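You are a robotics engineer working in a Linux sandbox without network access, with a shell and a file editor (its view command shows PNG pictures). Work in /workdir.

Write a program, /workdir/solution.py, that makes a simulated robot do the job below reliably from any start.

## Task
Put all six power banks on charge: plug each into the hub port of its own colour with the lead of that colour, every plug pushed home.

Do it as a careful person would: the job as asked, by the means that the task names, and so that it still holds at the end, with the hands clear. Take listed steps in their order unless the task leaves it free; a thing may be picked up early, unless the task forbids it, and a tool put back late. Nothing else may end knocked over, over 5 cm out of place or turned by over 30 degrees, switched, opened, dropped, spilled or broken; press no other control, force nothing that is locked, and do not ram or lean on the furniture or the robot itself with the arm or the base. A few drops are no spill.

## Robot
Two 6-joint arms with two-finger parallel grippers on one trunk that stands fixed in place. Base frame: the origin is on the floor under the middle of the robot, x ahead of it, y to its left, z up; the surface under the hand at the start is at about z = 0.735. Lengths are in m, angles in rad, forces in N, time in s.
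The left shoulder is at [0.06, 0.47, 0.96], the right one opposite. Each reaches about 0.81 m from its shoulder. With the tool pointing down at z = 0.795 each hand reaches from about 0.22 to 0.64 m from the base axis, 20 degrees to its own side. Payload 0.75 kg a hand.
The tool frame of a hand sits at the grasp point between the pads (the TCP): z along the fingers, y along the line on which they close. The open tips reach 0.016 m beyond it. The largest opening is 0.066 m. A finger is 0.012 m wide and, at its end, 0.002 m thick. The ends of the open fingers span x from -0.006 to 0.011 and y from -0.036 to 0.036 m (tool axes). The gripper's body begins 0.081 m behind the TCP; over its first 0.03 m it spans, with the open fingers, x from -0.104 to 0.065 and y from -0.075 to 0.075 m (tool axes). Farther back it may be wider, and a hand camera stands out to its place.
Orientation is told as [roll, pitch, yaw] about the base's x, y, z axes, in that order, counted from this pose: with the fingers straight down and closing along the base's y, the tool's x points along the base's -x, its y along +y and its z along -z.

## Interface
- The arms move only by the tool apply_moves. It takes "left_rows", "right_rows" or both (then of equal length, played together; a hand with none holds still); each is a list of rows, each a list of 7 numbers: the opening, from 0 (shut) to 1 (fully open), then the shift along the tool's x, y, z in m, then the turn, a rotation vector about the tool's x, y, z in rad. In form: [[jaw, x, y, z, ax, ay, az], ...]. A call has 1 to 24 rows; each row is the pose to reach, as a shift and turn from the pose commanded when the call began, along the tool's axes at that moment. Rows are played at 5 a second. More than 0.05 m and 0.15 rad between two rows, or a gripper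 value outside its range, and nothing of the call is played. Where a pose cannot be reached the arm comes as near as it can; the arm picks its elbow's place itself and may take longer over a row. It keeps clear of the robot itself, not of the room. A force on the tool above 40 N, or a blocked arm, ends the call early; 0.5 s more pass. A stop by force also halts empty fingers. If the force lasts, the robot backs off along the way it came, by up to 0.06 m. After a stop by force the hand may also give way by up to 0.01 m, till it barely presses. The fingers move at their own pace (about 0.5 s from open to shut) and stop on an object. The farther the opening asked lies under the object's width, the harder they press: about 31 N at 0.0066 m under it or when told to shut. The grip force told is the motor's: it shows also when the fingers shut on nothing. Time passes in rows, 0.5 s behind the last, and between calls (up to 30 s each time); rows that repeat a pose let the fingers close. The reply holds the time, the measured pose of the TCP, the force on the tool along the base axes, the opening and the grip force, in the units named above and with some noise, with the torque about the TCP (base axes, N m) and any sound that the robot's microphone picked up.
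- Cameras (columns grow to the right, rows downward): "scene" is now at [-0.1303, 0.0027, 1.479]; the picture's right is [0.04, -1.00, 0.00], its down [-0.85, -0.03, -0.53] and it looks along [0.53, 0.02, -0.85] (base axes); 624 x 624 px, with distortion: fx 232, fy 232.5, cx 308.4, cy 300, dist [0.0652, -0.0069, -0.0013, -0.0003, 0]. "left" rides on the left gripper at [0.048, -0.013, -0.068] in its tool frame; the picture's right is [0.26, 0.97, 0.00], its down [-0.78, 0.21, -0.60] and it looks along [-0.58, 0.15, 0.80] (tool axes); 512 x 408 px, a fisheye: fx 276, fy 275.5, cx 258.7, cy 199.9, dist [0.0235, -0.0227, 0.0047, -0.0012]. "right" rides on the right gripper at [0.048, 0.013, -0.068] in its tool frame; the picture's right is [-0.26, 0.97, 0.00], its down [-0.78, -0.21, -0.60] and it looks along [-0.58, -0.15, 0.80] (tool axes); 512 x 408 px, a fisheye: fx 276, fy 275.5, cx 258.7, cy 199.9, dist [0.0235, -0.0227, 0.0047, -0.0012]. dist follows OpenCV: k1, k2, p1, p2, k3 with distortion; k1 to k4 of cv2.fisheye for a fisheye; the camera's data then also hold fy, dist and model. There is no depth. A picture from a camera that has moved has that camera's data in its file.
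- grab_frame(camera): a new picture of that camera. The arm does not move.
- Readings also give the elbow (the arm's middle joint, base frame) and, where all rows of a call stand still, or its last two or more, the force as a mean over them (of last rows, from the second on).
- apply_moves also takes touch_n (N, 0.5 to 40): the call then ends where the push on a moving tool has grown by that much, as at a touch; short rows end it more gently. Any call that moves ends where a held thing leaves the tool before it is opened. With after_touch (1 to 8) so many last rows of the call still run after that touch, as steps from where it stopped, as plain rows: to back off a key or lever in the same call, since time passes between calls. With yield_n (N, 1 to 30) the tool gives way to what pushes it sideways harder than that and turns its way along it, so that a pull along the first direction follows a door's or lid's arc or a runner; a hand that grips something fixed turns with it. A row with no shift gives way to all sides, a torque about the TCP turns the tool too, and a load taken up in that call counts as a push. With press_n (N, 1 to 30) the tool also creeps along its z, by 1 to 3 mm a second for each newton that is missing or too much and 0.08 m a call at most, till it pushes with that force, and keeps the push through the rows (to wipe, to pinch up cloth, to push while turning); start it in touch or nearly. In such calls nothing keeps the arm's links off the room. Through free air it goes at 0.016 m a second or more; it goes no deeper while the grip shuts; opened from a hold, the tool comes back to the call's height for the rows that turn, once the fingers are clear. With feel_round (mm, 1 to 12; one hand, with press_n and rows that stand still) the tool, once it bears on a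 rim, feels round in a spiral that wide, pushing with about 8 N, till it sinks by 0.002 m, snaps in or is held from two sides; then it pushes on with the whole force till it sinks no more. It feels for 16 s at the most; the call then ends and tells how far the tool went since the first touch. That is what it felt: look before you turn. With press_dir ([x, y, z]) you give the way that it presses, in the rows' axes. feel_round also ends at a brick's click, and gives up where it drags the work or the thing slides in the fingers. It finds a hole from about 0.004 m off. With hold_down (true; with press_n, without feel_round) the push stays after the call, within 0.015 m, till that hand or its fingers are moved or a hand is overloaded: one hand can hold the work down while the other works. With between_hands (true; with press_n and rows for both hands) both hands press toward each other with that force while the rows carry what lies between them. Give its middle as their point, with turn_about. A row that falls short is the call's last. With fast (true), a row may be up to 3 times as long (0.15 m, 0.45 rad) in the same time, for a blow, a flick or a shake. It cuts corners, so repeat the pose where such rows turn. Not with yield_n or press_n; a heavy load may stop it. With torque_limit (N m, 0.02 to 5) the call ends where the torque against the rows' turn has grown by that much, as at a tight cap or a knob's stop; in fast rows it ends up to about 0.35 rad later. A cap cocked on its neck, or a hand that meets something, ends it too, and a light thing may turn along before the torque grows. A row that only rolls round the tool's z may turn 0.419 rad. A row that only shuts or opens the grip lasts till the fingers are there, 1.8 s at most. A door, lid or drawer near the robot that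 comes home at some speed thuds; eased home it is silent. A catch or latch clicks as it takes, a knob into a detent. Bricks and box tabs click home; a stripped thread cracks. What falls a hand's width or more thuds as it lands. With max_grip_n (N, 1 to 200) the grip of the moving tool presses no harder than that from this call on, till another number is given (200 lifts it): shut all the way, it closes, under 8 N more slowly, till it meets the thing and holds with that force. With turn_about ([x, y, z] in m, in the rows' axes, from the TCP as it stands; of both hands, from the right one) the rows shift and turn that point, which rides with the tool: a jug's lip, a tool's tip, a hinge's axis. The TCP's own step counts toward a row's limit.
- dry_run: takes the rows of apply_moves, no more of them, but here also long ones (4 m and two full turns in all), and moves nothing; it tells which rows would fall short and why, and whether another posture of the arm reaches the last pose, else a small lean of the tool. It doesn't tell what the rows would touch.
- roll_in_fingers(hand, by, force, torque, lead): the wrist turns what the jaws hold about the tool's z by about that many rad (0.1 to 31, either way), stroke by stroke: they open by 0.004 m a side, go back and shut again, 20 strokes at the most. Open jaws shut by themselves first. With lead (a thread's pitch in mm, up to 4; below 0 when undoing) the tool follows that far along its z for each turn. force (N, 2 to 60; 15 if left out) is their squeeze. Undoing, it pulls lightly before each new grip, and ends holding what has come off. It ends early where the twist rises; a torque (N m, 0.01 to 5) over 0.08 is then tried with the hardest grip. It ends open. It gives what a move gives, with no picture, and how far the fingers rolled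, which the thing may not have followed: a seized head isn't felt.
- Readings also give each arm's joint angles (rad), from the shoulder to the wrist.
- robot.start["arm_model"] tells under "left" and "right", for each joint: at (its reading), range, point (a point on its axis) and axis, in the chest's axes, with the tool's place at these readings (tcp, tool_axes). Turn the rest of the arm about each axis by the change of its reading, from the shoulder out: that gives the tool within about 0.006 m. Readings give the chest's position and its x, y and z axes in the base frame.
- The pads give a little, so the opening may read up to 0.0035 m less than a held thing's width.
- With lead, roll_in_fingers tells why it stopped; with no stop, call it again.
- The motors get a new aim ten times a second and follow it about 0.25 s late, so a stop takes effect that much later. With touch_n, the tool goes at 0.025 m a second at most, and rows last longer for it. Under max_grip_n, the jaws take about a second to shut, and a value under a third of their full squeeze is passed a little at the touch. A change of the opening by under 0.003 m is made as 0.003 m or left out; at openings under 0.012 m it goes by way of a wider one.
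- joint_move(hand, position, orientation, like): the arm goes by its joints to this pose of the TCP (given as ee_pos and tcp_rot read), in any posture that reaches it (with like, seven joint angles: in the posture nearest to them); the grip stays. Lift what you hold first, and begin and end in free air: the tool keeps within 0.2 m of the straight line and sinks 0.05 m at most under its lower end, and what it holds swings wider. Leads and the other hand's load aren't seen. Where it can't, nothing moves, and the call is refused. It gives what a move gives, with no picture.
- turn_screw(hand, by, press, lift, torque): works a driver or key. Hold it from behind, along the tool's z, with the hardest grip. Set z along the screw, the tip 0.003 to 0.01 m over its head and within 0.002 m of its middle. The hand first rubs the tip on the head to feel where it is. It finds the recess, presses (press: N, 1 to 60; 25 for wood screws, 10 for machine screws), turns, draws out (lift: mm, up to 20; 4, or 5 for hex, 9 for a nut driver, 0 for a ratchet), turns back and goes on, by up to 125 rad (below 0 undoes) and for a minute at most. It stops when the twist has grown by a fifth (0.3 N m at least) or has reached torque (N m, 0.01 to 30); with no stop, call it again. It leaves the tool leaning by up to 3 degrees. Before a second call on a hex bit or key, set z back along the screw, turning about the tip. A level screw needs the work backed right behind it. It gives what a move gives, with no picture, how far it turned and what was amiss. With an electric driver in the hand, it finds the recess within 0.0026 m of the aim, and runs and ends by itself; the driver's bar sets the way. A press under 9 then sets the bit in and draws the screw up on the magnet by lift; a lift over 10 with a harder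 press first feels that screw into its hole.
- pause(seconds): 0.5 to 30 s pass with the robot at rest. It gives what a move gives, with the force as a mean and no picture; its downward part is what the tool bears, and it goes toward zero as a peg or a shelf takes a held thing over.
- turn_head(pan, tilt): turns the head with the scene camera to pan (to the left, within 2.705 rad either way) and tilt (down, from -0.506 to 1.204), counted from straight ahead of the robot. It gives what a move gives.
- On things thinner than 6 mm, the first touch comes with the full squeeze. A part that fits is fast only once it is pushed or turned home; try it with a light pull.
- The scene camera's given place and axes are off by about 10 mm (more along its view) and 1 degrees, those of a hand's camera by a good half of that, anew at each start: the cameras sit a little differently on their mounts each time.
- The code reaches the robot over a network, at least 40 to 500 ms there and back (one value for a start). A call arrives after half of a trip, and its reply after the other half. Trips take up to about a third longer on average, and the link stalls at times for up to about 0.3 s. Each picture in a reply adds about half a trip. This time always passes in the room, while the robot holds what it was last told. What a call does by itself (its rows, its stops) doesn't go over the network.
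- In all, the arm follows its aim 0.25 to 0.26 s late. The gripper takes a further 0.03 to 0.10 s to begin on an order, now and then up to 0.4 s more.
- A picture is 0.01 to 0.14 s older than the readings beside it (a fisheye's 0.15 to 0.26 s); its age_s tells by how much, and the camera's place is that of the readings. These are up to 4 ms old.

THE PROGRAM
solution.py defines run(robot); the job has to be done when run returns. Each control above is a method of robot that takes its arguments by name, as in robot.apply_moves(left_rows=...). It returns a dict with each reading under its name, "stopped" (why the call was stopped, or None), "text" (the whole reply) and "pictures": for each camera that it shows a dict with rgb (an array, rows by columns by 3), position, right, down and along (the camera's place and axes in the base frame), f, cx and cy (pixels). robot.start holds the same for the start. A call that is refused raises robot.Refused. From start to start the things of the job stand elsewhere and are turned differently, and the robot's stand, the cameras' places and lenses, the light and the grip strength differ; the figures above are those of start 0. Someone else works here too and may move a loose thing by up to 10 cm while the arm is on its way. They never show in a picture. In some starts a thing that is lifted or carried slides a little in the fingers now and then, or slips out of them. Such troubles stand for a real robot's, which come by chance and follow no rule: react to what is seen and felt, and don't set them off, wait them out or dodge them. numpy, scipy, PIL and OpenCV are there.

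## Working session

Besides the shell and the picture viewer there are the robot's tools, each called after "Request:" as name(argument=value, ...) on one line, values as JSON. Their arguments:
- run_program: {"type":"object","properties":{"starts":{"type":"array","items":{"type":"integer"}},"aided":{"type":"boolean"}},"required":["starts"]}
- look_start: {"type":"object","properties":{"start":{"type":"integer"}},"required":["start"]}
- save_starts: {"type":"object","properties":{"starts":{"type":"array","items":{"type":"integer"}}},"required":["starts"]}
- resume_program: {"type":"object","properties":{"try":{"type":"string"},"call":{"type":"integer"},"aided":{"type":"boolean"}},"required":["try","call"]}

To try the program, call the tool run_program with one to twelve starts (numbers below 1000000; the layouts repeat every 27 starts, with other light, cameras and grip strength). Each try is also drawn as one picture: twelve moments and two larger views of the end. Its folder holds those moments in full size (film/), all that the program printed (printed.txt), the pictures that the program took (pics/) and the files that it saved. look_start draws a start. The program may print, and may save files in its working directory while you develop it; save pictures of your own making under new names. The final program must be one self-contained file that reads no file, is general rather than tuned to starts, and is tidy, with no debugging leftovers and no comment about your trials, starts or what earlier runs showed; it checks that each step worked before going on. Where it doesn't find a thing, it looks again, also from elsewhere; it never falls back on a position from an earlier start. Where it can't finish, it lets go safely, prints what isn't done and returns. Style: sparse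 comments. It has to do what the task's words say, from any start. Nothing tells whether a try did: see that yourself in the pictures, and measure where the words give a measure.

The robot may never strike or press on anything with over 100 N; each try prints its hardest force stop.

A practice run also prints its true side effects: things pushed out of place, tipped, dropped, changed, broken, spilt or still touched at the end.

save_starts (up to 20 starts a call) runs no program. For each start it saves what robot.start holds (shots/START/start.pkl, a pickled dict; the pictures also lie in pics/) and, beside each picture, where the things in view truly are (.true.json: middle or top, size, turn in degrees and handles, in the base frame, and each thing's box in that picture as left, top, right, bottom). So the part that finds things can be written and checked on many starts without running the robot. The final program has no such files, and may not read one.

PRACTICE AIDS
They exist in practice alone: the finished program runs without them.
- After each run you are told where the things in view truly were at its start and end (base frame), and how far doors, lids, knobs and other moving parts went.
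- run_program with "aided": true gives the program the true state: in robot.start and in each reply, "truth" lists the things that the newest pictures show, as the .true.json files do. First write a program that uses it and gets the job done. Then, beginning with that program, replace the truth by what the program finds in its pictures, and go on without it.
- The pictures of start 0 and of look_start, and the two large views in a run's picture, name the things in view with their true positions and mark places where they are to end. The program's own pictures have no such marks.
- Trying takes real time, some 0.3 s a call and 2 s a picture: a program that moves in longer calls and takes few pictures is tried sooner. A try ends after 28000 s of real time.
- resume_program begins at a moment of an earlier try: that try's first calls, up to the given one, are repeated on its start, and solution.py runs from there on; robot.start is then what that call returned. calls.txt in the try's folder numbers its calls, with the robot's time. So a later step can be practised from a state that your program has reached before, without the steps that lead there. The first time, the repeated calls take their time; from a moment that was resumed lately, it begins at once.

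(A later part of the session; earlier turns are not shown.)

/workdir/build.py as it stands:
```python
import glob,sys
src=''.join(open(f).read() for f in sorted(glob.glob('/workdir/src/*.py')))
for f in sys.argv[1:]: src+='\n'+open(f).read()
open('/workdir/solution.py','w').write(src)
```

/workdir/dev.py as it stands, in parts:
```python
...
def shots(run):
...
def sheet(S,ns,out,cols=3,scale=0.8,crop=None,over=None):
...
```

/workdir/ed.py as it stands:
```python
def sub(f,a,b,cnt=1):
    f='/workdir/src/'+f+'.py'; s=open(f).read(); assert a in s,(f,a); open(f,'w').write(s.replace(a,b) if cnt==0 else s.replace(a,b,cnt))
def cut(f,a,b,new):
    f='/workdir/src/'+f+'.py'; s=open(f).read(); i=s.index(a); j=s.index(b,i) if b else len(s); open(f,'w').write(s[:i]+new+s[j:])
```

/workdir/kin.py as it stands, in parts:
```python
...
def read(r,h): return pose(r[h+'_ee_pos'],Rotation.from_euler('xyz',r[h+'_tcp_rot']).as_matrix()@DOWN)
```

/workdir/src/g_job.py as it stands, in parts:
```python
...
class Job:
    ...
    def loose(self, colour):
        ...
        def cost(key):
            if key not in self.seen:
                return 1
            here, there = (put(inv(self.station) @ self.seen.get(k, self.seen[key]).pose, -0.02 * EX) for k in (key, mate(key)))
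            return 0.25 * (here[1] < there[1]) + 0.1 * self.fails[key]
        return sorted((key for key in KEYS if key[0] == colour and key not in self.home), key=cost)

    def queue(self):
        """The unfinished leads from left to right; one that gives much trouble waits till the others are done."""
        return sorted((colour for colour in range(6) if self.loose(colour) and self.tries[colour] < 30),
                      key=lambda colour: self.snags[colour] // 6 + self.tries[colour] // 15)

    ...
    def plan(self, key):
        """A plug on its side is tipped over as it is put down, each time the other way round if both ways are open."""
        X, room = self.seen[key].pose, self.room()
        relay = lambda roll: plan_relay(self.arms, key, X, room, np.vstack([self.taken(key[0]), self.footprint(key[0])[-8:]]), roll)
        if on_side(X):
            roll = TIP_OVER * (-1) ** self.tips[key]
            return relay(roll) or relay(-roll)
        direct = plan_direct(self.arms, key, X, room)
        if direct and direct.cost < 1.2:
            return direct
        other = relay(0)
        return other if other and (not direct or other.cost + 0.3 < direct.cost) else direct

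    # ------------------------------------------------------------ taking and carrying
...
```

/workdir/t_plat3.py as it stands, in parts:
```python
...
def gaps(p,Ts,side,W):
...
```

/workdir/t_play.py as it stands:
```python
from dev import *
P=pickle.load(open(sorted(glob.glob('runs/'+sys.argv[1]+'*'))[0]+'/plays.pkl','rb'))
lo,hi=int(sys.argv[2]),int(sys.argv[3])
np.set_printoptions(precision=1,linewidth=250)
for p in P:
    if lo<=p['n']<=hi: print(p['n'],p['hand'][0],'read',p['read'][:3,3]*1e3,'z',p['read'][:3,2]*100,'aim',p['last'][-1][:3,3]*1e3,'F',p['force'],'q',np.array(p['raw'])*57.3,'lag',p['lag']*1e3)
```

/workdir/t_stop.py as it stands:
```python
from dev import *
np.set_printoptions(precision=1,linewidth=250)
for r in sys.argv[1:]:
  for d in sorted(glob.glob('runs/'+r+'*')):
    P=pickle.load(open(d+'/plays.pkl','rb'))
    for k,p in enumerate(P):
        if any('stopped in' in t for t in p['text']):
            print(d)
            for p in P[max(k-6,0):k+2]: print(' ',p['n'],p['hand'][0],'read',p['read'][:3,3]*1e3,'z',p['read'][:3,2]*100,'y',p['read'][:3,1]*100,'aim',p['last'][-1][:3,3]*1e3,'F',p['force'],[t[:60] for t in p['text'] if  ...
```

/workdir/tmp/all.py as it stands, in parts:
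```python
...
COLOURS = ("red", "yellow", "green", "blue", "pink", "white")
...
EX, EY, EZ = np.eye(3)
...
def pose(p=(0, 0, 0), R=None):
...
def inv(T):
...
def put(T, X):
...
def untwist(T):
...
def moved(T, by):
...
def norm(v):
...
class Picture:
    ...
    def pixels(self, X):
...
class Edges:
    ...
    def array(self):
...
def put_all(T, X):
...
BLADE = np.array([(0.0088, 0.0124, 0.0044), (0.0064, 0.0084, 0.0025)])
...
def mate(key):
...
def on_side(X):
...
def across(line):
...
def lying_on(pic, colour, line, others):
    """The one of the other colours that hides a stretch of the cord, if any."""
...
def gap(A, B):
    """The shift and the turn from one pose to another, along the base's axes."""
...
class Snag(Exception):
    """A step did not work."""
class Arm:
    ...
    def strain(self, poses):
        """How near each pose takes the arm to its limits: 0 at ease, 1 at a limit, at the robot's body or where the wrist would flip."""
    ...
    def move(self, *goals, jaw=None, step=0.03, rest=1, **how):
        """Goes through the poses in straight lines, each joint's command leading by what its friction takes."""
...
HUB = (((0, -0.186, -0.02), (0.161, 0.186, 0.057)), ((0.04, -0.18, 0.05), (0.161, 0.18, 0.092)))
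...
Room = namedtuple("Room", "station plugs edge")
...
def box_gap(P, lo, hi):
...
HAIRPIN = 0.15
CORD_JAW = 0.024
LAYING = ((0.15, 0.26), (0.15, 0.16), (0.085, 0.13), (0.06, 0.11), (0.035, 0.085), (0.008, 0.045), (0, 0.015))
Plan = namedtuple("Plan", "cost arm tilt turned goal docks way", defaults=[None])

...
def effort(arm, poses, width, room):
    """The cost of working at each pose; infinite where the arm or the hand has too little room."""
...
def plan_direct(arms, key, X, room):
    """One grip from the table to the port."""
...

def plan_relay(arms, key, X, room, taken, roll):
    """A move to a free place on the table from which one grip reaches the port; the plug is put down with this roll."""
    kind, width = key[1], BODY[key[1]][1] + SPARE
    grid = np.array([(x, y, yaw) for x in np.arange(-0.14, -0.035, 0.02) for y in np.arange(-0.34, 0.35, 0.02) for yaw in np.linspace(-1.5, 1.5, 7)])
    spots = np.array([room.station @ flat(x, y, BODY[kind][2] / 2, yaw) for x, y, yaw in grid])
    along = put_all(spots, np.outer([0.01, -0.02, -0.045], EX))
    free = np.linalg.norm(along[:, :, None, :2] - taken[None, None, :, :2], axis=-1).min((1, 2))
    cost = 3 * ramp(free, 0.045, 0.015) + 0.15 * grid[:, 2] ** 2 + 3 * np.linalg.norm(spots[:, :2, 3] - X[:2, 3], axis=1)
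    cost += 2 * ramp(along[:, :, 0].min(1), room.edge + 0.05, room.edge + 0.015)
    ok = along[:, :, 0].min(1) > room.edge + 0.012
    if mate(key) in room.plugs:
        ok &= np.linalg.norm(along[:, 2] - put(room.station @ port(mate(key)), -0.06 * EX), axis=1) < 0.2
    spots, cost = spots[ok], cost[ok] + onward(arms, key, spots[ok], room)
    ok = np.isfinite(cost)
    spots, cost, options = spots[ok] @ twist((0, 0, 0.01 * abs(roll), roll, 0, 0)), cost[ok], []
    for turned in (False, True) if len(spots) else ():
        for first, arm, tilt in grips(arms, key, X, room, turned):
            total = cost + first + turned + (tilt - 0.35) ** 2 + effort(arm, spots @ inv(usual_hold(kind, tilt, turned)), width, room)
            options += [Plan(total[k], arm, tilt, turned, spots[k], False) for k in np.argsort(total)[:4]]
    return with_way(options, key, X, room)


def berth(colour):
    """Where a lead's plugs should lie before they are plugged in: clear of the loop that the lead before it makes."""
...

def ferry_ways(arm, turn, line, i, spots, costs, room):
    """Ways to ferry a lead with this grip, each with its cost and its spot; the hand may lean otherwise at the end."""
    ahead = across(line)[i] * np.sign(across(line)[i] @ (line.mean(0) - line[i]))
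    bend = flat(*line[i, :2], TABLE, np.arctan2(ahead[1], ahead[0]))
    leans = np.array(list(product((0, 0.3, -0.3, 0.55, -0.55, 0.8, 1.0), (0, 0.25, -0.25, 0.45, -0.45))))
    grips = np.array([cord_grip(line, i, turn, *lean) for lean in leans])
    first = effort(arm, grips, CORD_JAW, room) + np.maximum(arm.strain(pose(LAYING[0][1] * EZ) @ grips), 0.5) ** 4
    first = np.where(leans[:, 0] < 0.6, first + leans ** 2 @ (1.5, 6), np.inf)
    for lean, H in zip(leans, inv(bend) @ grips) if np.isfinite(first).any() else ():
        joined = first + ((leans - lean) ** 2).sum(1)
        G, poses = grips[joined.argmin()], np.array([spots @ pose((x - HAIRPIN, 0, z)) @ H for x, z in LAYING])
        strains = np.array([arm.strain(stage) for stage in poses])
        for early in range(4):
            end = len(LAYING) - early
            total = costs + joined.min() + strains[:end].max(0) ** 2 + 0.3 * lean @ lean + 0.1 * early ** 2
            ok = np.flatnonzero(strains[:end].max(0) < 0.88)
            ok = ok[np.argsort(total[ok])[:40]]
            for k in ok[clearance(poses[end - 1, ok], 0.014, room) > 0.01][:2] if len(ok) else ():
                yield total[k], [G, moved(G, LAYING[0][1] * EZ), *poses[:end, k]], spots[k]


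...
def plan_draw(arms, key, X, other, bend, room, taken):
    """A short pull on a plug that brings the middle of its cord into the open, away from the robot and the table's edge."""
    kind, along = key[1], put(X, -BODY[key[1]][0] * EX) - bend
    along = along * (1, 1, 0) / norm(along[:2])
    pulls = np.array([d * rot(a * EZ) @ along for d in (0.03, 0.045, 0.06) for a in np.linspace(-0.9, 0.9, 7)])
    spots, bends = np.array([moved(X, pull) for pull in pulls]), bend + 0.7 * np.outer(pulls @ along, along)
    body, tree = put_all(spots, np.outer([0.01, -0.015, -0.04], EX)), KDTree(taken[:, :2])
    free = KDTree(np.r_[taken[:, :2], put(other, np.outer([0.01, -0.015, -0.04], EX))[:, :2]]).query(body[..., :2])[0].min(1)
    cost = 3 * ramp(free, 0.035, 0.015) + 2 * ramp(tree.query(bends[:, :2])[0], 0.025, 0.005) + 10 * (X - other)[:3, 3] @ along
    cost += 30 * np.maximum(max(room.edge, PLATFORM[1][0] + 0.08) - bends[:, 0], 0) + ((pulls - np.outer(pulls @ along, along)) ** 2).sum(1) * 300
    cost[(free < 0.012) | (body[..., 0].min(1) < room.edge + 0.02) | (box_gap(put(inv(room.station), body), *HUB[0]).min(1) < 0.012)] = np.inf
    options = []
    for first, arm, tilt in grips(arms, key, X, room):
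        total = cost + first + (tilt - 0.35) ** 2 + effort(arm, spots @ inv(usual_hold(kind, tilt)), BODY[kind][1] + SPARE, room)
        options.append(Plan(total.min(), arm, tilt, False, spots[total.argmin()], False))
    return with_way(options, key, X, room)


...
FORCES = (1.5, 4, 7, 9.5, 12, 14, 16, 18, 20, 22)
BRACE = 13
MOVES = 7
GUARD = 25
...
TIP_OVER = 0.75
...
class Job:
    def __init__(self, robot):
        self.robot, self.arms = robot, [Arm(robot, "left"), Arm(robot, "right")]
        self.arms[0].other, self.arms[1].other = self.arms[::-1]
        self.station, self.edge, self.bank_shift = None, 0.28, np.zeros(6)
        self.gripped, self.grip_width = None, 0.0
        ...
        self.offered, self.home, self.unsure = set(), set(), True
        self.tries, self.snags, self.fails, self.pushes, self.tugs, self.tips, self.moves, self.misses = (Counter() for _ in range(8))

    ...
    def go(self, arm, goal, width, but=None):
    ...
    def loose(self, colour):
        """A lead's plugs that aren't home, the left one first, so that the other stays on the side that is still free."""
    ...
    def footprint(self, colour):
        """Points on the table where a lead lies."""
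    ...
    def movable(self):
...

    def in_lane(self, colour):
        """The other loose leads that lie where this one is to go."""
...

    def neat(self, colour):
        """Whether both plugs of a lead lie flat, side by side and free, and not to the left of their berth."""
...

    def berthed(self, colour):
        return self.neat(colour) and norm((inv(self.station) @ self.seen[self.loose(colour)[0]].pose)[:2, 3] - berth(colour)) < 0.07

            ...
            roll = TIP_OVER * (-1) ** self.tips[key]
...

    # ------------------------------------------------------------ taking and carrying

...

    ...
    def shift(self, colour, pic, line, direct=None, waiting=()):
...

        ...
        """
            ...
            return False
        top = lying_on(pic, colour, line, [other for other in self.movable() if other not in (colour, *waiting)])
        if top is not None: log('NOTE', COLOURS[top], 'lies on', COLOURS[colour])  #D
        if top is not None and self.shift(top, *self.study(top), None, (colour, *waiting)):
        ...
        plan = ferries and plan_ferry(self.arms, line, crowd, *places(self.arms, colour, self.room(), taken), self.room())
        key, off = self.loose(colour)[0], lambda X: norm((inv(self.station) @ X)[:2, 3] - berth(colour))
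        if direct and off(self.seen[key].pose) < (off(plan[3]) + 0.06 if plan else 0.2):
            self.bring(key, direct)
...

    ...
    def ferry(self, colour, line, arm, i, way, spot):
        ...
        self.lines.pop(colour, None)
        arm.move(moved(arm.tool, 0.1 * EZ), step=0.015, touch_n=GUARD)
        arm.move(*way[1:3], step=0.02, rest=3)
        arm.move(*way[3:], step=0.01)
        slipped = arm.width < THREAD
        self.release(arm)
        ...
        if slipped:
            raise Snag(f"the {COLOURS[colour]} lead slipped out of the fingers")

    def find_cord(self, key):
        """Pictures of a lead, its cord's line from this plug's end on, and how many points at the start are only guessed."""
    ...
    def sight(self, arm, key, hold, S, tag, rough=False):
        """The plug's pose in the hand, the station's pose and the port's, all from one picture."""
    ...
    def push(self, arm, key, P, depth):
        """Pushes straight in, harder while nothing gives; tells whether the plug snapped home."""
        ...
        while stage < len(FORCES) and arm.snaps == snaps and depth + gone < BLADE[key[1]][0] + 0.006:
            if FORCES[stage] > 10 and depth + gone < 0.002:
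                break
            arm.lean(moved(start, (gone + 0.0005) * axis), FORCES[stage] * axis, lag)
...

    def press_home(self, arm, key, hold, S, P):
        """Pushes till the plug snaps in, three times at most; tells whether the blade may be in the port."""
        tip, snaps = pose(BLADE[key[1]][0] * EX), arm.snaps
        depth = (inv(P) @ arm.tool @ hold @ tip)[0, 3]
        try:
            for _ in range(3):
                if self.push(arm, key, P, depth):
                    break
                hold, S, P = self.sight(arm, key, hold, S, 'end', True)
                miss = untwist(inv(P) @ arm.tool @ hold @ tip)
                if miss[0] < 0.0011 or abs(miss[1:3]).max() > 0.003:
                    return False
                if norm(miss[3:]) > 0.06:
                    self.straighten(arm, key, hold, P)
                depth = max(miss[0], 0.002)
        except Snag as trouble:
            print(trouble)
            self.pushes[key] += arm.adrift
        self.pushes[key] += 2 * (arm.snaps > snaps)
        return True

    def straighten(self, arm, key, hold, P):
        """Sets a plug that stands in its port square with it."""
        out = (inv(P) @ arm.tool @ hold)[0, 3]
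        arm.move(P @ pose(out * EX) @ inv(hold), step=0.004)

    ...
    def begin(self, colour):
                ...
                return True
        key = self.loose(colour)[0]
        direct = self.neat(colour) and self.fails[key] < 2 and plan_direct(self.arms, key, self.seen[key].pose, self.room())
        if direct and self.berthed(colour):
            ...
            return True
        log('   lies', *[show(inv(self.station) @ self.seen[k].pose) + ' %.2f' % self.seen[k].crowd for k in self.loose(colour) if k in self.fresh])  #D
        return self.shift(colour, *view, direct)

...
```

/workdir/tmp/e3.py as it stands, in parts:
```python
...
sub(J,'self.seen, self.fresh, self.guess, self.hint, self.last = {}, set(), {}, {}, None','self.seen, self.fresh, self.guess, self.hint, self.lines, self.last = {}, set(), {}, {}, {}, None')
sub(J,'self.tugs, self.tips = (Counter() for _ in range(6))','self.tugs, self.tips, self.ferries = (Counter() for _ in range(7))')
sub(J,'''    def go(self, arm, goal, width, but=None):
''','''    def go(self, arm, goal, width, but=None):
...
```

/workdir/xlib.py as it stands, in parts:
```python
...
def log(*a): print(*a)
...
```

```bash
cd /workdir; cat > tmp/e.py <<'E'
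from ed import *
sub('f_plan','''def ferry_ways(arm, turn, line, i, spots, costs, room):
''','''def way_out(line, room):
    """The pull along the table that frees a cord, if it runs under a corner of the hub."""
    local = put(inv(room.station), line) * (1, 1, 0)
    gaps, (lo, hi) = box_gap(local, *HUB[0]), np.array(HUB[0])
    out = local[gaps.argmin()] - np.clip(local[gaps.argmin()], lo + 0.02, hi - 0.02)
    return (0.06 * room.station[:3, :3] @ out / (norm(out) + 1e-9) + 0.01 * EZ) * (gaps.min() < 0.006)


def ferry_ways(arm, turn, line, i, spots, costs, room):
''')
sub('f_plan','''    first = effort(arm, grips, CORD_JAW, room) + np.maximum(arm.strain(pose(LAYING[0][1] * EZ) @ grips), 0.5) ** 4
''','''    pull = way_out(line, room)
    first = effort(arm, grips, CORD_JAW, room) + np.maximum(arm.strain(pose(pull + LAYING[0][1] * EZ) @ grips), 0.5) ** 4
''')
sub('f_plan','''[G, moved(G, LAYING[0][1] * EZ), *poses[:end, k]]''','''[G, moved(G, pull), moved(G, pull + LAYING[0][1] * EZ), *poses[:end, k]]''')
sub('g_job','''        arm.move(moved(arm.tool, 0.1 * EZ), step=0.015, touch_n=GUARD)
        arm.move(*way[1:3], step=0.02, rest=3)
        arm.move(*way[3:], step=0.01)
''','''        freed = moved(arm.tool, gap(*way[:2])[:3])
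        arm.move(freed, moved(freed, 0.1 * EZ), step=0.015, touch_n=GUARD)
        log('  lifted', gap(*way[:2])[:3] * 1e3, arm.force)  #D
        arm.move(*way[2:4], step=0.02, rest=3)
        arm.move(*way[4:], step=0.01)
''')
sub('g_job','''            raise Snag(f"the {COLOURS[colour]} lead slipped out of the fingers")
''','''            raise Snag(f"the {COLOURS[colour]} lead slipped out of the fingers")
        self.landings[colour] += self.off_berth(colour, spot) < 0.05
''')
sub('g_job','''self.tugs, self.tips, self.moves, self.misses = (Counter() for _ in range(8))''','''self.tugs, self.tips = (Counter() for _ in range(6))
        self.moves, self.misses, self.landings = Counter(), Counter(), Counter()''')
cut('g_job','    def berthed(self','    # ------------------------------------------------------------ taking and','''    def off_berth(self, colour, X):
        return norm((inv(self.station) @ X)[:2, 3] - berth(colour))

    def berthed(self, colour):
        return self.neat(colour) and self.off_berth(colour, self.seen[self.loose(colour)[0]].pose) < 0.07

    def plan(self, key):
        """A plug on its side is tipped over as it is put down, well to the right of the lead's other end."""
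        X, room, taken, y = self.seen[key].pose, self.room(), self.taken(key[0]), berth(key[0])[1] + 0.06
        if mate(key) in self.seen and mate(key) not in room.plugs:
            other = self.seen[mate(key)].pose
            taken, y = np.r_[taken, plug_points(other)], min(y, (inv(self.station) @ other)[1, 3])
        if on_side(X):
            roll, near = TIP_OVER * (-1) ** self.tips[key], put(self.station, (-0.06, y - 0.1, 0))
            return plan_relay(self.arms, key, X, room, taken, near, roll) or plan_relay(self.arms, key, X, room, taken, near, -roll)
        direct = plan_direct(self.arms, key, X, room)
        if direct and direct.cost < 1.2:
            return direct
        relay = plan_relay(self.arms, key, X, room, taken, X[:3, 3], 0)
        return relay if relay and (not direct or relay.cost + 0.3 < direct.cost) else direct

''')
sub('f_plan','''def plan_relay(arms, key, X, room, taken, roll):
    """A move to a free place on the table from which one grip reaches the port; the plug is put down with this roll."""''','''def plan_relay(arms, key, X, room, taken, near, roll):
    """A move to a free place near a point, from which one grip reaches the port; the plug is put down with this roll."""''')
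sub('f_plan','''spots[:, :2, 3] - X[:2, 3], axis=1)''','''spots[:, :2, 3] - near[:2], axis=1)''')
sub('f_plan','''along = put_all(spots, np.outer([0.01, -0.02, -0.045], EX))''','''along = put_all(spots, PLUG_POINTS)''')
sub('f_plan','''put_all(spots, np.outer([0.01, -0.015, -0.04], EX)), KDTree''','''put_all(spots, PLUG_POINTS), KDTree''')
sub('f_plan','''put(other, np.outer([0.01, -0.015, -0.04], EX))[:, :2]''','''put(other, PLUG_POINTS)[:, :2]''')
sub('f_plan','''CORD_JAW = 0.024
''','''CORD_JAW = 0.024
PLUG_POINTS = np.outer([0.01, -0.015, -0.04], EX)
''')
sub('g_job','plug_points(other)','put(other, PLUG_POINTS)')
sub('g_job','''        key, off = self.loose(colour)[0], lambda X: norm((inv(self.station) @ X)[:2, 3] - berth(colour))
        if direct and off(self.seen[key].pose) < (off(plan[3]) + 0.06 if plan else 0.2):''','''        key = self.loose(colour)[0]
        if direct and self.off_berth(colour, self.seen[key].pose) < (self.off_berth(colour, plan[3]) + 0.06 if plan else 0.2):''')
sub('g_job','''        top = lying_on(pic, colour, line, [other for other in self.movable() if other not in (colour, *waiting)])
''','''        others = [other for other in self.movable() if other not in (colour, *waiting)]
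        top = lying_on(pic, colour, line, [other for other in others if self.comes_near(other, line)])
''')
sub('g_job','''    def in_lane(self, colour):''','''    def comes_near(self, colour, line):
        """Whether a lead may touch this line; one that hasn't been found may lie anywhere."""
        points = self.footprint(colour)
        return not len(points) or KDTree(line).query(points)[0].min() < (0.02 if colour in self.lines else 0.05)

    def in_lane(self, colour):''')
sub('g_job','''        log('   lies', *[''','''        if self.landings[colour] > 1 and any(self.off_berth(colour, self.seen[key].pose) < 0.15 for key in self.fresh & set(self.loose(colour))):
            return False
        log('   lies', *[''')
E
python3 - <<'E'
import sys; sys.path.insert(0,'/workdir'); exec(open('/workdir/tmp/e.py').read())
E
python3 build.py xlib.py; python3 lint.py; cat > t_out.py <<'E'
from dev import *
for r,n in (('035_start19',448),('035_start19',429),('035_start10',521),('035_start10',523)):
    S=shots(r)
    if n in S and 'line' in S[n]:
        d=S[n]; room=Room(d['S'],set(),0.25); print(r,n,len(d['line']),box_gap(put(inv(d['S']),d['line'])*(1,1,0),*HUB[0]).min(),way_out(d['line'],room))
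for r in sorted(glob.glob('runs/03[45]*')):
    out=[]
    for n,d in shots(r[5:]).items():
        if 'line' in d:
            g=box_gap(put(inv(d['S']),d['line'])*(1,1,0),*HUB[0]).min()
            if g<0.015: out.append('%d:%.0f'%(n,g*1e3))
    print(r,out)
E
python3 t_out.py
```

```text
undefined {}
unused ['SCENE', 'MM', 'rays', 'run']
set only ['used', 'x']
no attr []
035_start19 448 55 -0.013602509572591015 [-0.046 -0.038  0.01 ]
035_start19 429 56 -0.0166429550228383 [-0.054 -0.027  0.01 ]
035_start10 521 56 0.258249178372081 [-0. -0.  0.]
035_start10 523 56 -0.012506069674502518 [-0.029 -0.053  0.01 ]
runs/034_start14 []
runs/034_start2 []
runs/034_start24 []
runs/034_start4 []
runs/035_start10 ['523:-13']
runs/035_start13 []
runs/035_start19 ['429:-17', '448:-14']
runs/035_start23 []
runs/035_start26 []
runs/035_start29 []
runs/035_start7 []
runs/035_start8 []
```

```bash
cd /workdir; cat > tmp/e.py <<'E'
from ed import *
cut('f_plan','def way_out(','def ferry_ways(','''def way_out(line, room):
    """The pull along the table that frees a cord, if it runs under a corner of the hub."""
    under = box_gap(put(inv(room.station), line) * (1, 1, 0), *HUB[0]) < 0.006
    outward = np.sign(((line - put(room.station, np.mean(HUB[0], 0))) * across(line)).sum(1))
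    pull = (across(line) * outward[:, None])[under].sum(0)
    return 0.06 * pull / (norm(pull) + 1e-9) + 0.01 * under.any() * EZ


''')
E
python3 - <<'E'
import sys; sys.path.insert(0,'/workdir'); exec(open('/workdir/tmp/e.py').read())
E
python3 t_out.py | head -4; python3 res.py 035_start19 468 3
```

```text
035_start19 448 55 -0.013602509572591015 [-0.03  -0.052  0.01 ]
035_start19 429 56 -0.0166429550228383 [-0.032 -0.051  0.01 ]
035_start10 521 56 0.258249178372081 [0. 0. 0.]
035_start10 523 56 -0.012506069674502518 [-0.029 -0.053  0.01 ]
{(0, 1), (2, 1), (0, 0), (1, 1), (2, 0), (1, 0)} set()
```

Request:
resume_program(try="035_start19", call=468)

```text
start 19: the program ran to its end; ended at 1762 s after 521 calls; force stops 0; side effects: none; picture: runs/036_start19/film.png
truly, at the start (base frame, m): short red lead middle [0.491, 0.275, 0.737]; wide red plug middle [0.55, 0.336, 0.739], turned -58.0 degrees; narrow red plug middle [0.572, 0.303, 0.739], turned -58.0 degrees; short yellow lead middle [0.481, 0.193, 0.737]; wide yellow plug middle [0.556, 0.233, 0.739], turned -75.0 degrees; narrow yellow plug middle [0.567, 0.195, 0.739], turned -75.0 degrees; short green lead middle [0.487, 0.446, 0.737]; wide green plug middle [0.572, 0.44, 0.739], turned -108.0 degrees; narrow green plug middle [0.56, 0.402, 0.739], turned -108.0 degrees; short blue lead middle [0.48, -0.244, 0.737]; wide blue plug middle [0.563, -0.264, 0.739], turned -117.0 degrees; narrow blue plug middle [0.546, -0.3, 0.739], turned -117.0 degrees; short pink lead middle [0.249, -0.481, 0.737]; wide pink plug middle [0.325, -0.441, 0.739], turned -76.0 degrees; narrow pink plug middle [0.335, -0.479, 0.739], turned -76.0 degrees; short white lead middle [0.373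, -0.35, 0.737]
truly, at the end (base frame, m): short red lead middle [0.384, 0.074, 0.779]; wide red plug middle [0.431, 0.111, 0.763], turned -85.0 degrees; narrow red plug middle [0.485, 0.088, 0.808], turned -84.0 degrees; short yellow lead middle [0.389, 0.017, 0.78]; wide yellow plug middle [0.436, 0.055, 0.763], turned -85.0 degrees; narrow yellow plug middle [0.49, 0.031, 0.808], turned -84.0 degrees; short green lead middle [0.394, -0.037, 0.781]; wide green plug middle [0.441, -0.001, 0.763], turned -85.0 degrees; narrow green plug middle [0.495, -0.024, 0.808], turned -85.0 degrees; short blue lead middle [0.425, -0.039, 0.77]; wide blue plug middle [0.447, -0.057, 0.763], turned 96.0 degrees; narrow blue plug middle [0.5, -0.079, 0.808], turned 95.0 degrees; short pink lead middle [0.405, -0.15, 0.78]; wide pink plug middle [0.452, -0.113, 0.763], turned -85.0 degrees; narrow pink plug middle [0.506, -0.135, 0.808], turned -85.0 degrees; short white lead middle [0.41, -0.207, 0.784]
[-0.2 -0.2 -0.3]
[515]  seat s 85 0.94 p 61 0.95 [-0.4 -0.   0.1] [-0.2 -0.1 -0.2]
[517]  seat s 48 1.00 p 38 0.73 [-1.  -0.2  0.2] [-0.2  0.2  0.6]
CHECKED 12 517
                                                                                                                                                                                                                                                                                                                                                                                                                                                                                                                                                                                                                                                                                                                                                                                                                                                                                                                                                                                                                                                                                                                                                                                                                                                                       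                                                                                                                                                                                                                                                                                                                                                                                                                                                                                                                                                                                                                                                                                                                                                                                                                                                                                                                                                                                                                                                                                                                     
RESULT 12 home; tries 140 missing
```

```bash
cd /workdir; python3 summ.py 036; python3 - <<'E'
from dev import *
S=shots('036_start19')
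print(' '.join('%d%s'%(s['n'],s['tag'][:2]) for s in S.values() if s['n']<300))
E
```

```text
== 036_start19
 !! [24] EDGE [252. 252.]
 L29F  L29F  L29F [46] bW c0.40 r 0.25 RELAY: m.87 n.82 o.75 STEP bW
 L42F  L38F  L33F  !! [69] NOTE white lies on blue
 L56T [71] FERRY white right 28 [ -5 -276] -0 -8,9 0.79 width 2.7 STEP wW
 L30F  L31F  L36F  !! [98] NOTE white lies on blue
 L56T [100] FERRY white right 28 [ 55 -306] -17 -7,13 0.79 width 1.7 STEP wW
 L30F  L36F  L35F [127] FERRY blue right 25 [ -50 -104] -0 1,-9 0.94 width 2.0 STEP bW
 L52F  L51T [151] FERRY blue right 26 [ -50 -104] -0 8,8 0.67 width 1.0 STEP bW
 L50T [172] bN c0.06 r 0.45: m.91 n.85 o.79 SLID al2 push<16.0,9.1>* seat(49,1.00,0.6) HOME bN
[204] bW c0.00 r 0.45: m1 n.90 o.88 al2 push<16.0,11.9>* seat(59,1.00,0.6) HOME bW
 L56T  !! [238] NOTE draw wide pink plug 0.59 0.00 [54.5 25. ] bend [ 201. -480.  737.]
 !! [238] NOTE draw narrow pink plug 0.46 0.00 [59.6  6.9] bend [ 201. -480.  737.]
[238] pN c0.46 r 0.0 RELAY: m.91 n.86 !! [242] something is in the way of the right hand
 L56T  !! [249] NOTE draw wide pink plug 0.53 0.00 [54.4 25.4] bend [ 203.2 -479.2  737. ]
 !! [249] NOTE draw narrow pink plug 0.38 0.00 [59.4  8.3] bend [ 203.2 -479.2  737. ]
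[249] pW c0.53 r 0.0 RELAY: m.87 n.91 o.95 STEP pW
 L54F  L55T [269] FERRY pink right 27 [ -50 -145] -0 -3,-10 0.99 width 1.7 STEP pW
 L55T [296] pW c0.08 r 0.35: m.89 n.85 o.77 al2 push<18.0,10.2>* seat(60,1.00,0.1) HOME pW
[339] pN c0.00 r 0.45: m.96 n.87 o.83 al3 push<16.0,8.7>* seat(44,0.92,0.6) HOME pN
 L56T [381] FERRY white right 28 [ -65 -216] -17 -1,-1 0.83 width 2.0 STEP wW
 L56T [404] wW c0.03 r 0.45: m.86 n.78 o.77 al4 push<14.0,8.8>* seat(56,0.88,-0.6) HOME wW
[448] wN c0.00 r 0.45: m.89 n.64 o.58 SLID al2 push<16.0,5.1>* seat(36,0.73,0.3) HOME wN
 seat(63,1.00,-0.2) seat(49,0.96,0.) seat(63,0.98,0.) seat(48,0.98,0.4) seat(37,0.88,-0.4) seat(48,0.96,0.) seat(61,1.00,0.1) seat(50,1.00,0.3) seat(64,1.00,-0.1) seat(47,0.94,0.1) seat(61,0.95,-0.4) seat(38,0.73,-1.) CHECKED 12 517
RESULT 12 home; tries 140 missing
17st 20st 22ed 24ed 26gl 28gl 30gl 32gl 34gl 36gl 38gl 40gl 42gl 44gl 46gl 48mi 50ne 55op 65gl 67gl 69gl 71gl 73ho 94gl 96gl 98gl 100gl 102ho 123gl 125gl 127gl 129ho 149gl 151gl 153ho 172gl 174mi 176ne 180op 183en 185do 187al 189al 202se 204gl 206mi 208ne 213op 216en 218do 220al 222al 235se 238gl 240mi 242ne 249gl 251mi 253ne 258op 267gl 269gl 271ho 296gl 298mi
```

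```bash
cd /workdir; python3 - <<'E'
from dev import *
S=shots('036_start19')
def over(d,p,im):
    im=im.copy()
    if 'line' in d:
        for u in p.pixels(d['line'])[::2]: cv2.circle(im,tuple(int(v) for v in u),1,(255,0,255),-1)
    return im
sheet(S,[65,69,98,127,151,172],'tmp/a.png',3,0.85,over=over)
E
python3 t_play.py 036_start19 241 246 | cut -c1-130
```

```text
241 r read [ 337.  -470.8  759.3] z [ -5.    3.6 -99.8] aim [ 331.  -479.7  756.7] F [1.1 0.6 4.7] q [ -1.6  18.4   0.  134.7   4.
243 r read [ 337.  -473.   759.2] z [ -4.5   3.5 -99.8] aim [ 333.6 -483.   762.8] F [ 7.8 -0.2 -6.1] q [ -2.1  18.3   0.  134.8  
244 r read [ 336.  -474.4  760.1] z [ -3.9   3.4 -99.9] aim [ 332.6 -484.1  763.4] F [ 7.1  0.7 -6. ] q [ -2.3  17.8   0.  135.3  
245 r read [ 337.  -473.6  751.3] z [ -4.1   4.3 -99.8] aim [ 335.4 -484.6  748.8] F [-8.8  0.8 10.2] q [ -2.4  19.8   0.  135.   
246 r read [ 338.8 -470.4  787.1] z [ -2.8   7.1 -99.7] aim [ 340.1 -478.8  791.3] F [ 1.   0.6 -8.5] q [ -2.9  12.8   0.  134.9  
```

View /workdir/tmp/a.png

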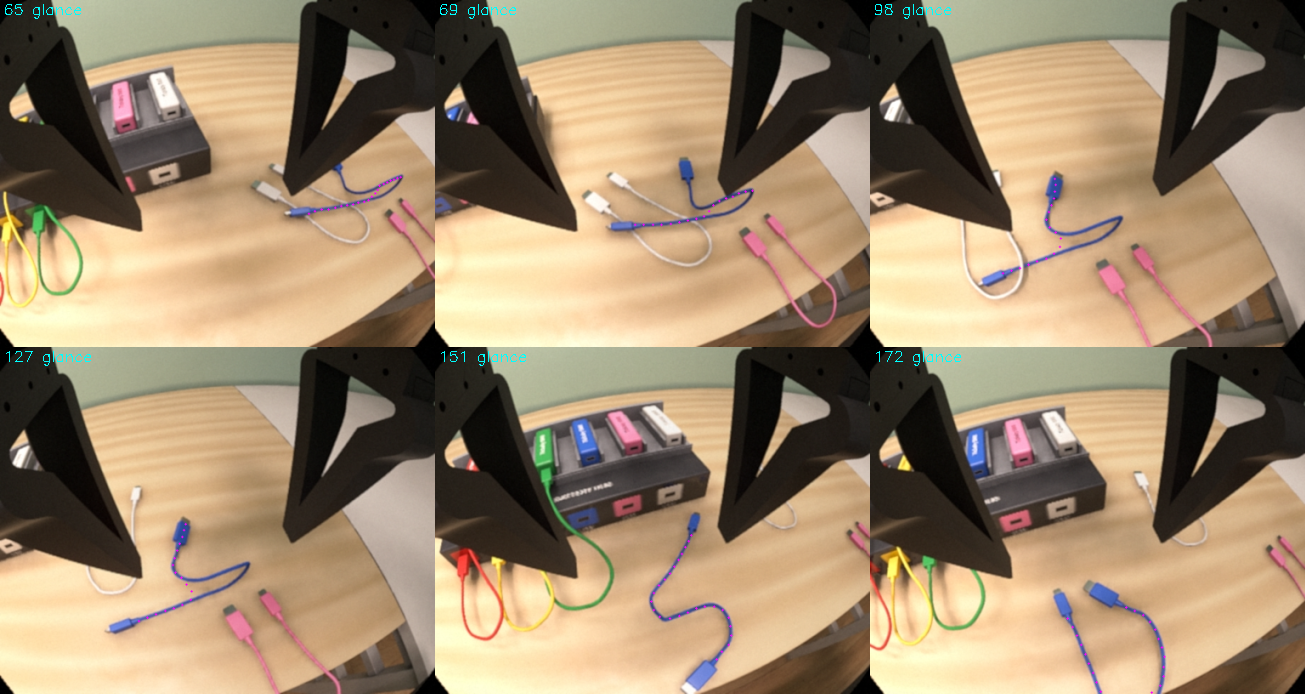

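```bash
cd /workdir; cat > tmp/e.py <<'E'
from ed import *
cut('g_job','    def plan(self, key):','        direct = plan_direct(self.arms, key, X, room)','''    def plan(self, key):
        """A plug on its side is tipped over as it is put down, each time the other way round if both ways are open."""
        X, room, taken = self.seen[key].pose, self.room(), self.taken(key[0])
        if mate(key) in self.seen and mate(key) not in room.plugs:
            taken = np.r_[taken, put(self.seen[mate(key)].pose, PLUG_POINTS)]
        relay = lambda roll: plan_relay(self.arms, key, X, room, taken, roll)
        if on_side(X):
            roll = TIP_OVER * (-1) ** self.tips[key]
            return relay(roll) or relay(-roll)
''')
sub('g_job','''        relay = plan_relay(self.arms, key, X, room, taken, X[:3, 3], 0)
        return relay if relay and (not direct or relay.cost + 0.3 < direct.cost) else direct
''','''        other = relay(0)
        return other if other and (not direct or other.cost + 0.3 < direct.cost) else direct
''')
sub('f_plan','''def plan_relay(arms, key, X, room, taken, near, roll):
    """A move to a free place near a point, from which''','''def plan_relay(arms, key, X, room, taken, roll):
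    """A move to a free place on the table from which''')
sub('f_plan','''spots[:, :2, 3] - near[:2], axis=1)''','''spots[:, :2, 3] - X[:2, 3], axis=1)''')
sub('g_job','''        if self.landings[colour] > 1 and any(self.off_berth(colour, self.seen[key].pose) < 0.15 for key in self.fresh & set(self.loose(colour))):
            return False
''','''        arrived = any(self.off_berth(colour, self.seen[end].pose) < 0.12 for end in self.fresh & {key, mate(key)})
        if arrived and self.landings[colour] > 1 + (self.tips[key] + self.tips[mate(key)]) // 2:
            return False
''')
sub('g_job','''            return 0.25 * (here[1] < there[1]) + 0.1 * self.fails[key]
''','''            return 0.25 * (here[1] < there[1]) + 0.1 * self.fails[key] + 0.07 * self.tips[key] * on_side(self.seen[key].pose)
''')
sub('g_job','self.tries[colour] < 30','self.tries[colour] < 36')
sub('g_job','self.tries[colour] // 15','self.tries[colour] // 22')
E
python3 - <<'E'
import sys; sys.path.insert(0,'/workdir'); exec(open('/workdir/tmp/e.py').read())
E
python3 build.py xlib.py; python3 lint.py; awk '/^\[662\]/,/^\[69[0-9]\].*seat/' runs/035_start26/printed.txt | cut -c1-210 | head -30; echo; awk '/^.*\[230\]/,/SHORT/' runs/035_start23/printed.txt | cut -c1-210 | head -40; python3 t_stop.py 035_start23; sed -n '/def fit_hold/,/def fit_seated/p' src/g_job.py
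```

```text
undefined {}
unused ['rays', 'MM', 'SCENE', 'run']
set only ['used', 'x']
no attr []
[662]   saw narrow white plug 0.50 [ 302.2 -389. ] 0
   saw narrow white plug 0.91 [ 381.4 -220.5] -35
   saw narrow white plug 0.30 [ 300.3 -349.4] 5
   saw narrow white plug 0.29 [ 262.  -413.4] 90
PLAN narrow white plug cost 0.00 right 0.45 False dock from [ -26.3 -245.4    4. ] [  0.    0.  -25.2]
[664] mid 0.92 57 [ 392.3 -226.   738.7] [ -0.2  -0.5 -39.1]
[666] near 0.80 44 [ 388.9 -224.1  741.6] [ -0.5   0.5 -38.9] 0.7
 down [0.6 1.2 0.5] [ 5.   8.5 -6.4]
[671] open 0.85 41 [-15.6  -1.4  22.9] [  -0.5 -154.3   -0.4] width 0.0109 31.8
 carried [-4.4 -8.2  2.5] 0.0109
[674]  entry p 29 0.78 s 79 0.93 hold [-16.4  -0.2  22.1] 25.7 tip [-88.8  -2.9   4.3] [-0.1 -0.1 -0.3]
[677]  brace left [90.  14.  86.4] [ 36.2 141.7 -11.2] [-3.  -1.8  1.9] [-4.2  3.1 21.6]
[680]  down  p 30 0.83 s 77 0.84 hold [-16.5  -0.1  22.4] 26.7 tip [-19.    1.2   0.9] [ 0.2  0.8 -0.6]
[682]  al0   p 32 0.89 s 74 0.86 hold [-16.5  -0.2  22.3] 26.3 tip [-7.5 -0.  -1.2] [-0.3  0.1 -0.4]
[684]  al1   p 33 0.92 s 72 0.90 hold [-16.6  -0.1  22.2] 26.2 tip [-0.9 -0.   0.7] [-0.3 -0.4  0.1]
   push 1.5 [0.8 1.1 0. ] F [-4.9 -5.   2.9]
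   push 4.0 [2.1 1.2 0. ] F [-8.3 -7.4  1.8]
   push 4.0 [2.2 1.3 0. ] F [-10.   -9.3   2.6]
   push 7.0 [2.6 1.5 0.1] F [-11.7  -7.9   1. ]
   push 9.5 [2.8 2.1 0.1] F [-12.5  -3.6   2. ]
[691]  end   p 33 0.92 s 69 0.90 hold [-16.5  -0.2  22.3] 26.3 tip [1.8 1.9 0.6] [-0.  -0.5  0.3]
   push 1.5 [-0.1  0.3 -0. ] F [-4.5 -3.2  4.2]
   push 4.0 [-0.1  0.3  0.1] F [-7.1 -5.8  1.9]
   push 7.0 [-0.1  0.5  0.1] F [-10.1  -6.2   2.7]
   push 9.5 [-0.1  0.5  0.1] F [-13.5  -8.1   0.5]
[697]  end   p 31 0.86 s 69 0.90 hold [-16.5  -0.2  22.3] 26.2 tip [1.9 1.9 0.5] [-0.  -0.6  0.1]
   push 1.5 [-0.   0.1 -0.2] F [-3.2 -3.7  4.2]
   push 4.0 [-0.1  0.2 -0.1] F [-7.1 -6.8  2.8]
   push 7.0 [-0.1  0.4 -0.1] F [-10.2  -7.7   2.4]
   push 9.5 [-0.   0.5 -0.1] F [-12.9  -8.2   2. ]

[230]   saw narrow yellow plug 0.99 [341.  -63.1] -70
   saw narrow yellow plug 0.44 [363.1 119.2] 5
PLAN narrow yellow plug cost 0.00 left 0.45 False dock from [-66.6 -65.1   4. ] [  0.    0.  -56.3]
[233] mid 1.00 58 [340.  -70.5 734.4] [  2.4  -1.1 -72.6]
[235] near 0.84 48 [340.5 -71.5 734.2] [  2.3  -2.2 -73.3] 0.7
 down [1.2 1.6 3.5] [ 2.2 -3.4 -6.8]
[240] open 0.80 43 [-15.4  -1.6  25.8] [  -0.  -155.4    1.2] width 0.0109 33.3
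 carried [  6.5 -11.   -6.3] 0.0109
[243]  entry p 34 0.92 s 178 0.99 hold [-15.4   0.5  24.1] 26.3 tip [-91.9  -1.3   7.6] [-0.1  2.1 -0.5]
[246]  brace right [ 90.  -98.   86.4] [-38.3 150.    8.8] [-1.   0.8  2.9] [-0.6  0.9 23.7]
[249]  down  p 33 0.92 s 162 0.95 hold [-15.3   0.5  24. ] 26.6 tip [-21.9   0.8  -8.6] [ 0.6  0.7 -0.2]
[251]  al0   p 31 0.84 s 156 0.98 hold [-15.3   0.4  24. ] 26.4 tip [-8.7  0.  -1.3] [ 0.3 -0.  -0.2]
[253]  al1   p 35 0.95 s 105 0.98 hold [-15.2   0.4  23.8] 26.4 tip [ 0.1 -0.1 -0.2] [-0.1  0.   0.1]
   push 1.5 [2.3 2.  0.9] F [-10.2   8.4   1.6]
   push 1.5 [2.4 1.  0.9] F [-14.7   9.9   2.5]
   push 4.0 [2.6 0.2 0.6] F [-18.   10.5   2.9]
   push 7.0 [2.6 0.1 0.5] F [-18.9   9.1   2.5]
   push 9.5 [2.6 0.  0.4] F [-13.8   1.9   4.1]
   push 12.0 [ 2.7 -0.1  0.3] F [-16.5   2.2   4.4]
   push 14.0 [ 2.8 -0.2  0.3] F [-26.5   9.4   3.2]
   push 16.0 [ 2.8 -0.3  0.3] F [-27.7   8.8   3.4]
   push 18.0 [ 3.  -0.1  0.2] F [-30.6   9.8   3.1]
   SHORT ['stops so far: 1, the hardest at 40 N', 'stopped in row 4 (left hand): the force on the tool passed its limit at 40 N (the readings are from after the stop); the commanded pose is now the measured one
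runs/035_start23
  257 l read [460.3  43.  824.3] z [ 44.3  -6.5 -89.4] y [21.8 97.5  3.8] aim [478.6  53.8 827.3] F [-16.3  13.3   2.5] []
  258 l read [460.3  42.9 824.2] z [ 44.2  -6.7 -89.4] y [21.9 97.5  3.6] aim [484.6  57.6 829.3] F [-13.    5.1   4. ] []
  259 l read [460.4  42.8 824.1] z [ 44.2  -6.7 -89.4] y [21.9 97.5  3.6] aim [490.6  61.5 831.4] F [-15.6   6.    4.3] []
  260 l read [460.4  42.7 824.1] z [ 44.2  -6.7 -89.4] y [21.9 97.5  3.6] aim [495.4  64.7 833. ] F [-23.6  15.3   3.1] []
  261 l read [460.4  42.6 824.1] z [ 44.2  -6.8 -89.5] y [21.9 97.5  3.4] aim [500.1  67.9 834.7] F [-24.9  15.    3.3] []
  262 l read [460.6  42.7 824. ] z [ 44.2  -6.8 -89.5] y [21.9 97.5  3.4] aim [504.8  71.1 836.3] F [-27.5  16.6   3. ] []
  263 l read [460.5  42.9 823.9] z [ 44.2  -6.5 -89.5] y [22.  97.5  3.8] aim [509.7  74.5 838. ] F [-32.3  20.3   2.5] ['stopped in row 4 (left hand): the force on the tool passed i']
  264 l read [460.4  42.8 823.9] z [ 44.2  -6.5 -89.5] y [22.  97.5  3.8] aim [460.5  42.9 823.9] F [-3.7  4.8 -0.4] []
    def fit_hold(self, pic, arm, key, hold):
        """The plug's pose between the pads; where it doesn't fit well, a wider search shows whether it has slid."""
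        X, last, hidden = arm.tool @ self.gripped, arm.tool @ hold, pic.hidden
        pic.hidden = finger_shadow(pic, arm.mount, arm.width, 0, (np.sign(arm.mount[1, 3]),))
        fit = kept = fit_plug(pic, key, X, (0.0012, 0.0003, 0.0012, 0.01, 0.05, 0.01), [last])
        if kept.share < 0.72:
            pivot = last @ pose(-0.7 * BODY[key[1]][0] * EX)
            starts = [pivot @ twist((x, 0, z, 0, pitch, 0)) @ inv(pivot) @ last for x, z, pitch in SLIPS]
            slid = fit_plug(pic, key, X, (0.004, 0.0003, 0.003, 0.01, 0.2, 0.01), starts)
            if slid.merit > kept.merit + 6:
                fit, self.gripped = slid, level_hold(inv(arm.tool) @ slid.pose, key[1])
        pic.hidden = hidden
        self.holdinfo = 'p %d %.2f%s' % (fit.count, fit.share, ' SLID(%.2f)' % kept.share * (fit is not kept))  #D
        return inv(arm.tool) @ fit.pose if fit.share > 0.45 else hold

    def fit_port(self, pic, key, S, rough):
        """The station's pose and the port's; a pose that was seen just before stands where the hand hides too much."""
        self.hide_plugs(pic, S, self.room(key).plugs, 0.002)
        sigma, fits = np.repeat((0.008, 0.015) if rough else (0.003, 0.006), 3), []
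        for spread, searched in ((1, False), (1, True), (2.5, True)):
            fits.append(self.fit_station(pic, S, S @ port(key), spread * sigma, searched))
            fit = max(fits, key=lambda fit: fit.merit)
            if fit.share > 0.7 and (searched or not rough):
                break
        self.portinfo = 's %d %.2f' % (fit.count, fit.share)  #D
        shift = self.bank_shift
        if fit.share > 0.5 and fit.count >= np.interp(fit.share, (0.6, 0.9), (24, 14 if rough else 8)):
            S, shift = fit.pose, shift + fit.slack
        elif rough:
            self.unsure = True
            log(self.portinfo)  #D
            raise Snag("could not make out the port")
        else: self.portinfo += ' WEAK'  #D
        return S, S @ port(key) @ pose(shift[key[0]] * (key[1] == NARROW) * EY)

    def fit_seated(self, pic, key):
```

```bash
cd /workdir; cat > t_end.py <<'E'
import re,glob,sys,numpy as np
nums=lambda s:[float(x) for x in re.findall(r'-?\d+\.?\d*',s)]
Fs=[]
for d in sorted(glob.glob('runs/0[23]*')):
    if d[5:8]<sys.argv[1]: continue
    L=[re.sub(r'^(\[\d+\])+','',l).strip() for l in open(d+'/printed.txt')]
    key='';seq='';last=None;F=0
    for l in L:
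        if l.startswith(('PLAN','AGAIN')): w=l.split(); key=w[2][0]+w[1][0].upper(); seq=''; last=None
        if l.startswith('push'):
            v=nums(l); 
            if 'snap' in l: Fs.append((key[1],F,last[0] if last else 0))
            last=(v[0],v[1],'snap' in l); F=-v[4]
        elif last and re.match(r'end|al\d|seat|SHORT',l):
            seq+=' <%g,%g,F%.0f>%s'%(last[0],last[1],F,'*'*last[2]); last=None
        if l.startswith('end'): v=nums(l.split('tip')[1]); seq+=' (%g %g %g|%.0f)'%(*v[:3],np.linalg.norm(v[3:6]))
        if l.startswith('al0') and seq: seq+=' RE'
        if l.startswith(('HOME','STEP')) or 'trying again' in l:
            if '(' in seq: print(d[5:].replace('_start','/'),key,seq,l[:4])
            seq=''
for k in 'WN':
    f=np.array([x[1] for x in Fs if x[0]==k]); print(k,len(f),np.percentile(f,[5,50,90,97,100]))
E
python3 t_end.py 028
```

```text
030/26 gW  <22,8.4,F28> (9.2 0.4 -1.7|3) <16,1.9,F20>* HOME
030/26 bN  <22,3.4,F16> (-1.1 1 1.4|1) RE <18,8.5,F20>* HOME
030/7 bN  <20,15.5,F28> (6.4 0.6 -1.6|3) <9.5,1.6,F11>* HOME
032/14 yW  <9.5,0.7,F10> (0.2 2.1 -1.6|1) RE <16,10,F19>* HOME
032/25 gW  <22,8,F29> (8.2 0.7 -1.4|3) <16,3,F20>* HOME
032/25 pW  <9.5,0.9,F14> (1.7 0.7 0.1|1) <18,7.1,F19>* HOME
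032/4 gN  <22,3.2,F27> (0.7 -1.5 -0.7|1) RE <16,8,F23>* HOME
032/4 bN  <22,3.5,F24> (3.3 1.4 -1.5|1) <22,1.1,F26> (0.9 3.2 -1.8|1) RE <22,2.5,F23> (1.7 1.3 -1.8|1) <16,8.3,F22>* HOME
032/4 pN  <9.5,2.9,F14> (1.3 0.6 -0.5|1) <18,6.2,F21>* HOME
034/2 rW  <22,10.1,F22> (1.5 -1.5 2.3|1) <18,14.1,F20> (-2.6 -2.8 3.9|4) RE <16,20.1,F15> (4.7 0.3 -0.1|6) <14,11.2,F15> (3.9 0.2 0.3|2) <18,9.6,F13>* HOME
034/2 rN  <14,14.5,F19> (4.4 0.1 0.1|1) <18,9,F14>* HOME
034/2 yW  <16,15,F16> (7.2 -0.1 -0.1|4) <9.5,2.3,F12>* HOME
034/2 yN  <18,24.1,F17> (49.4 -21 6|2) RE <1.5,14.2,F5> (12.2 1.5 1.3|0) <1.5,3.3,F5> (12 3 -0.1|1) RE <1.5,16.6,F5> (13.7 1.1 2.1|0) (10 3.3 1.2|0) RE <1.5,13.3,F5> (12.7 1.1 -0.1|0) (8.8 3.4 -0.6|1) the 
034/2 wN  <9.5,0.3,F15> (0.4 0.2 -1.4|1) RE <16,6.8,F18>* HOME
034/4 gW  <22,1.2,F25> (2.7 -1 0.1|0) <20,9.6,F18>* HOME
034/4 wN  <9.5,1.7,F14> (0.6 1.8 0.3|0) RE <16,8.1,F20>* HOME
035/10 wW  <9.5,2.3,F18> (1.5 0 0.3|0) <22,0.7,F27> (2.4 0.1 -0.3|1) <20,6.7,F22>* HOME
035/19 rN  <9.5,3.2,F15> (0.4 -0.2 -0.4|1) RE <9.5,3.1,F16> (2.7 -0 0.2|1) <18,4,F22>* HOME
035/23 bN  <22,3.1,F19> (2.2 3 0.2|1) <22,1.9,F19> (0.5 3.8 -2|2) RE <18,10.3,F19>* HOME
035/23 pN  <9.5,2,F14> (0.9 1.5 0.4|1) RE <9.5,2.4,F14> (0.2 2.9 0.1|1) RE <16,8.6,F18>* HOME
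035/26 bN  <22,3.3,F15> (2 1.8 0.1|2) <22,1.9,F19> (0.6 2.7 -2.2|2) RE <22,4.7,F22> (4.9 0.1 -1.8|1) <18,5.8,F18>* HOME
035/26 wN  <9.5,2.8,F12> (1.8 1.9 0.6|1) <9.5,-0.1,F14> (1.9 1.9 0.5|1) <9.5,-0,F13> (1.8 1.8 0.6|1) STEP
035/7 bW  <9.5,0.6,F14> (1.6 1.4 0.6|1) <22,0.6,F26> (0.2 2.7 -0.6|1) RE <16,10.8,F19>* HOME
036/19 wN  <9.5,3.3,F18> (2.2 0.4 0.3|0) <16,5.1,F22>* HOME
W 109 [15.2   19.5   22.74  24.576 26.8  ]
N 109 [16.74  21.1   25.42  27.128 28.3  ]
```

```bash
cd /workdir; cat > tmp/e.py <<'E'
from ed import *
sub('g_job','''            if FORCES[stage] > 10 and depth + gone < 0.002:
''','''            if FORCES[stage] > 10 and depth + gone < 0.002 or -arm.force @ axis > HARDEST:
''')
sub('g_job','''BRACE = 13
''','''HARDEST = 28
BRACE = 13
''')
cut('g_job','    def press_home(','    def straighten(','''    def press_home(self, arm, key, hold, S, P):
        """Pushes till the plug snaps in, three times at most; tells whether it is in far enough to be let go."""
        blade, snaps = BLADE[key[1]][0], arm.snaps
        depth = (inv(P) @ arm.tool @ hold)[0, 3] + blade
        try:
            for _ in range(3):
                if self.push(arm, key, P, depth):
                    break
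                hold, S, P = self.sight(arm, key, hold, S, 'end', True)
                miss = untwist(inv(P) @ arm.tool @ hold @ pose(blade * EX))
                if miss[0] < 0.0011 or abs(miss[1]) > (0.0014 if miss[0] < 0.0035 else 0.003) or abs(miss[2]) > 0.003:
                    return False
                if norm(miss[3:]) > 0.06:
                    self.straighten(arm, key, hold, P)
                depth = max(miss[0], 0.0025)
            else:
                if depth < 0.6 * blade:
                    return False
        except Snag as trouble:
            print(trouble)
            self.pushes[key] += arm.adrift
        self.pushes[key] += 2 * (arm.snaps > snaps)
        return True

''')
E
python3 - <<'E'
import sys; sys.path.insert(0,'/workdir'); exec(open('/workdir/tmp/e.py').read())
E
python3 build.py xlib.py; python3 lint.py
```

```text
undefined {}
unused ['run', 'MM', 'rays', 'SCENE']
set only ['used', 'x']
no attr []
```

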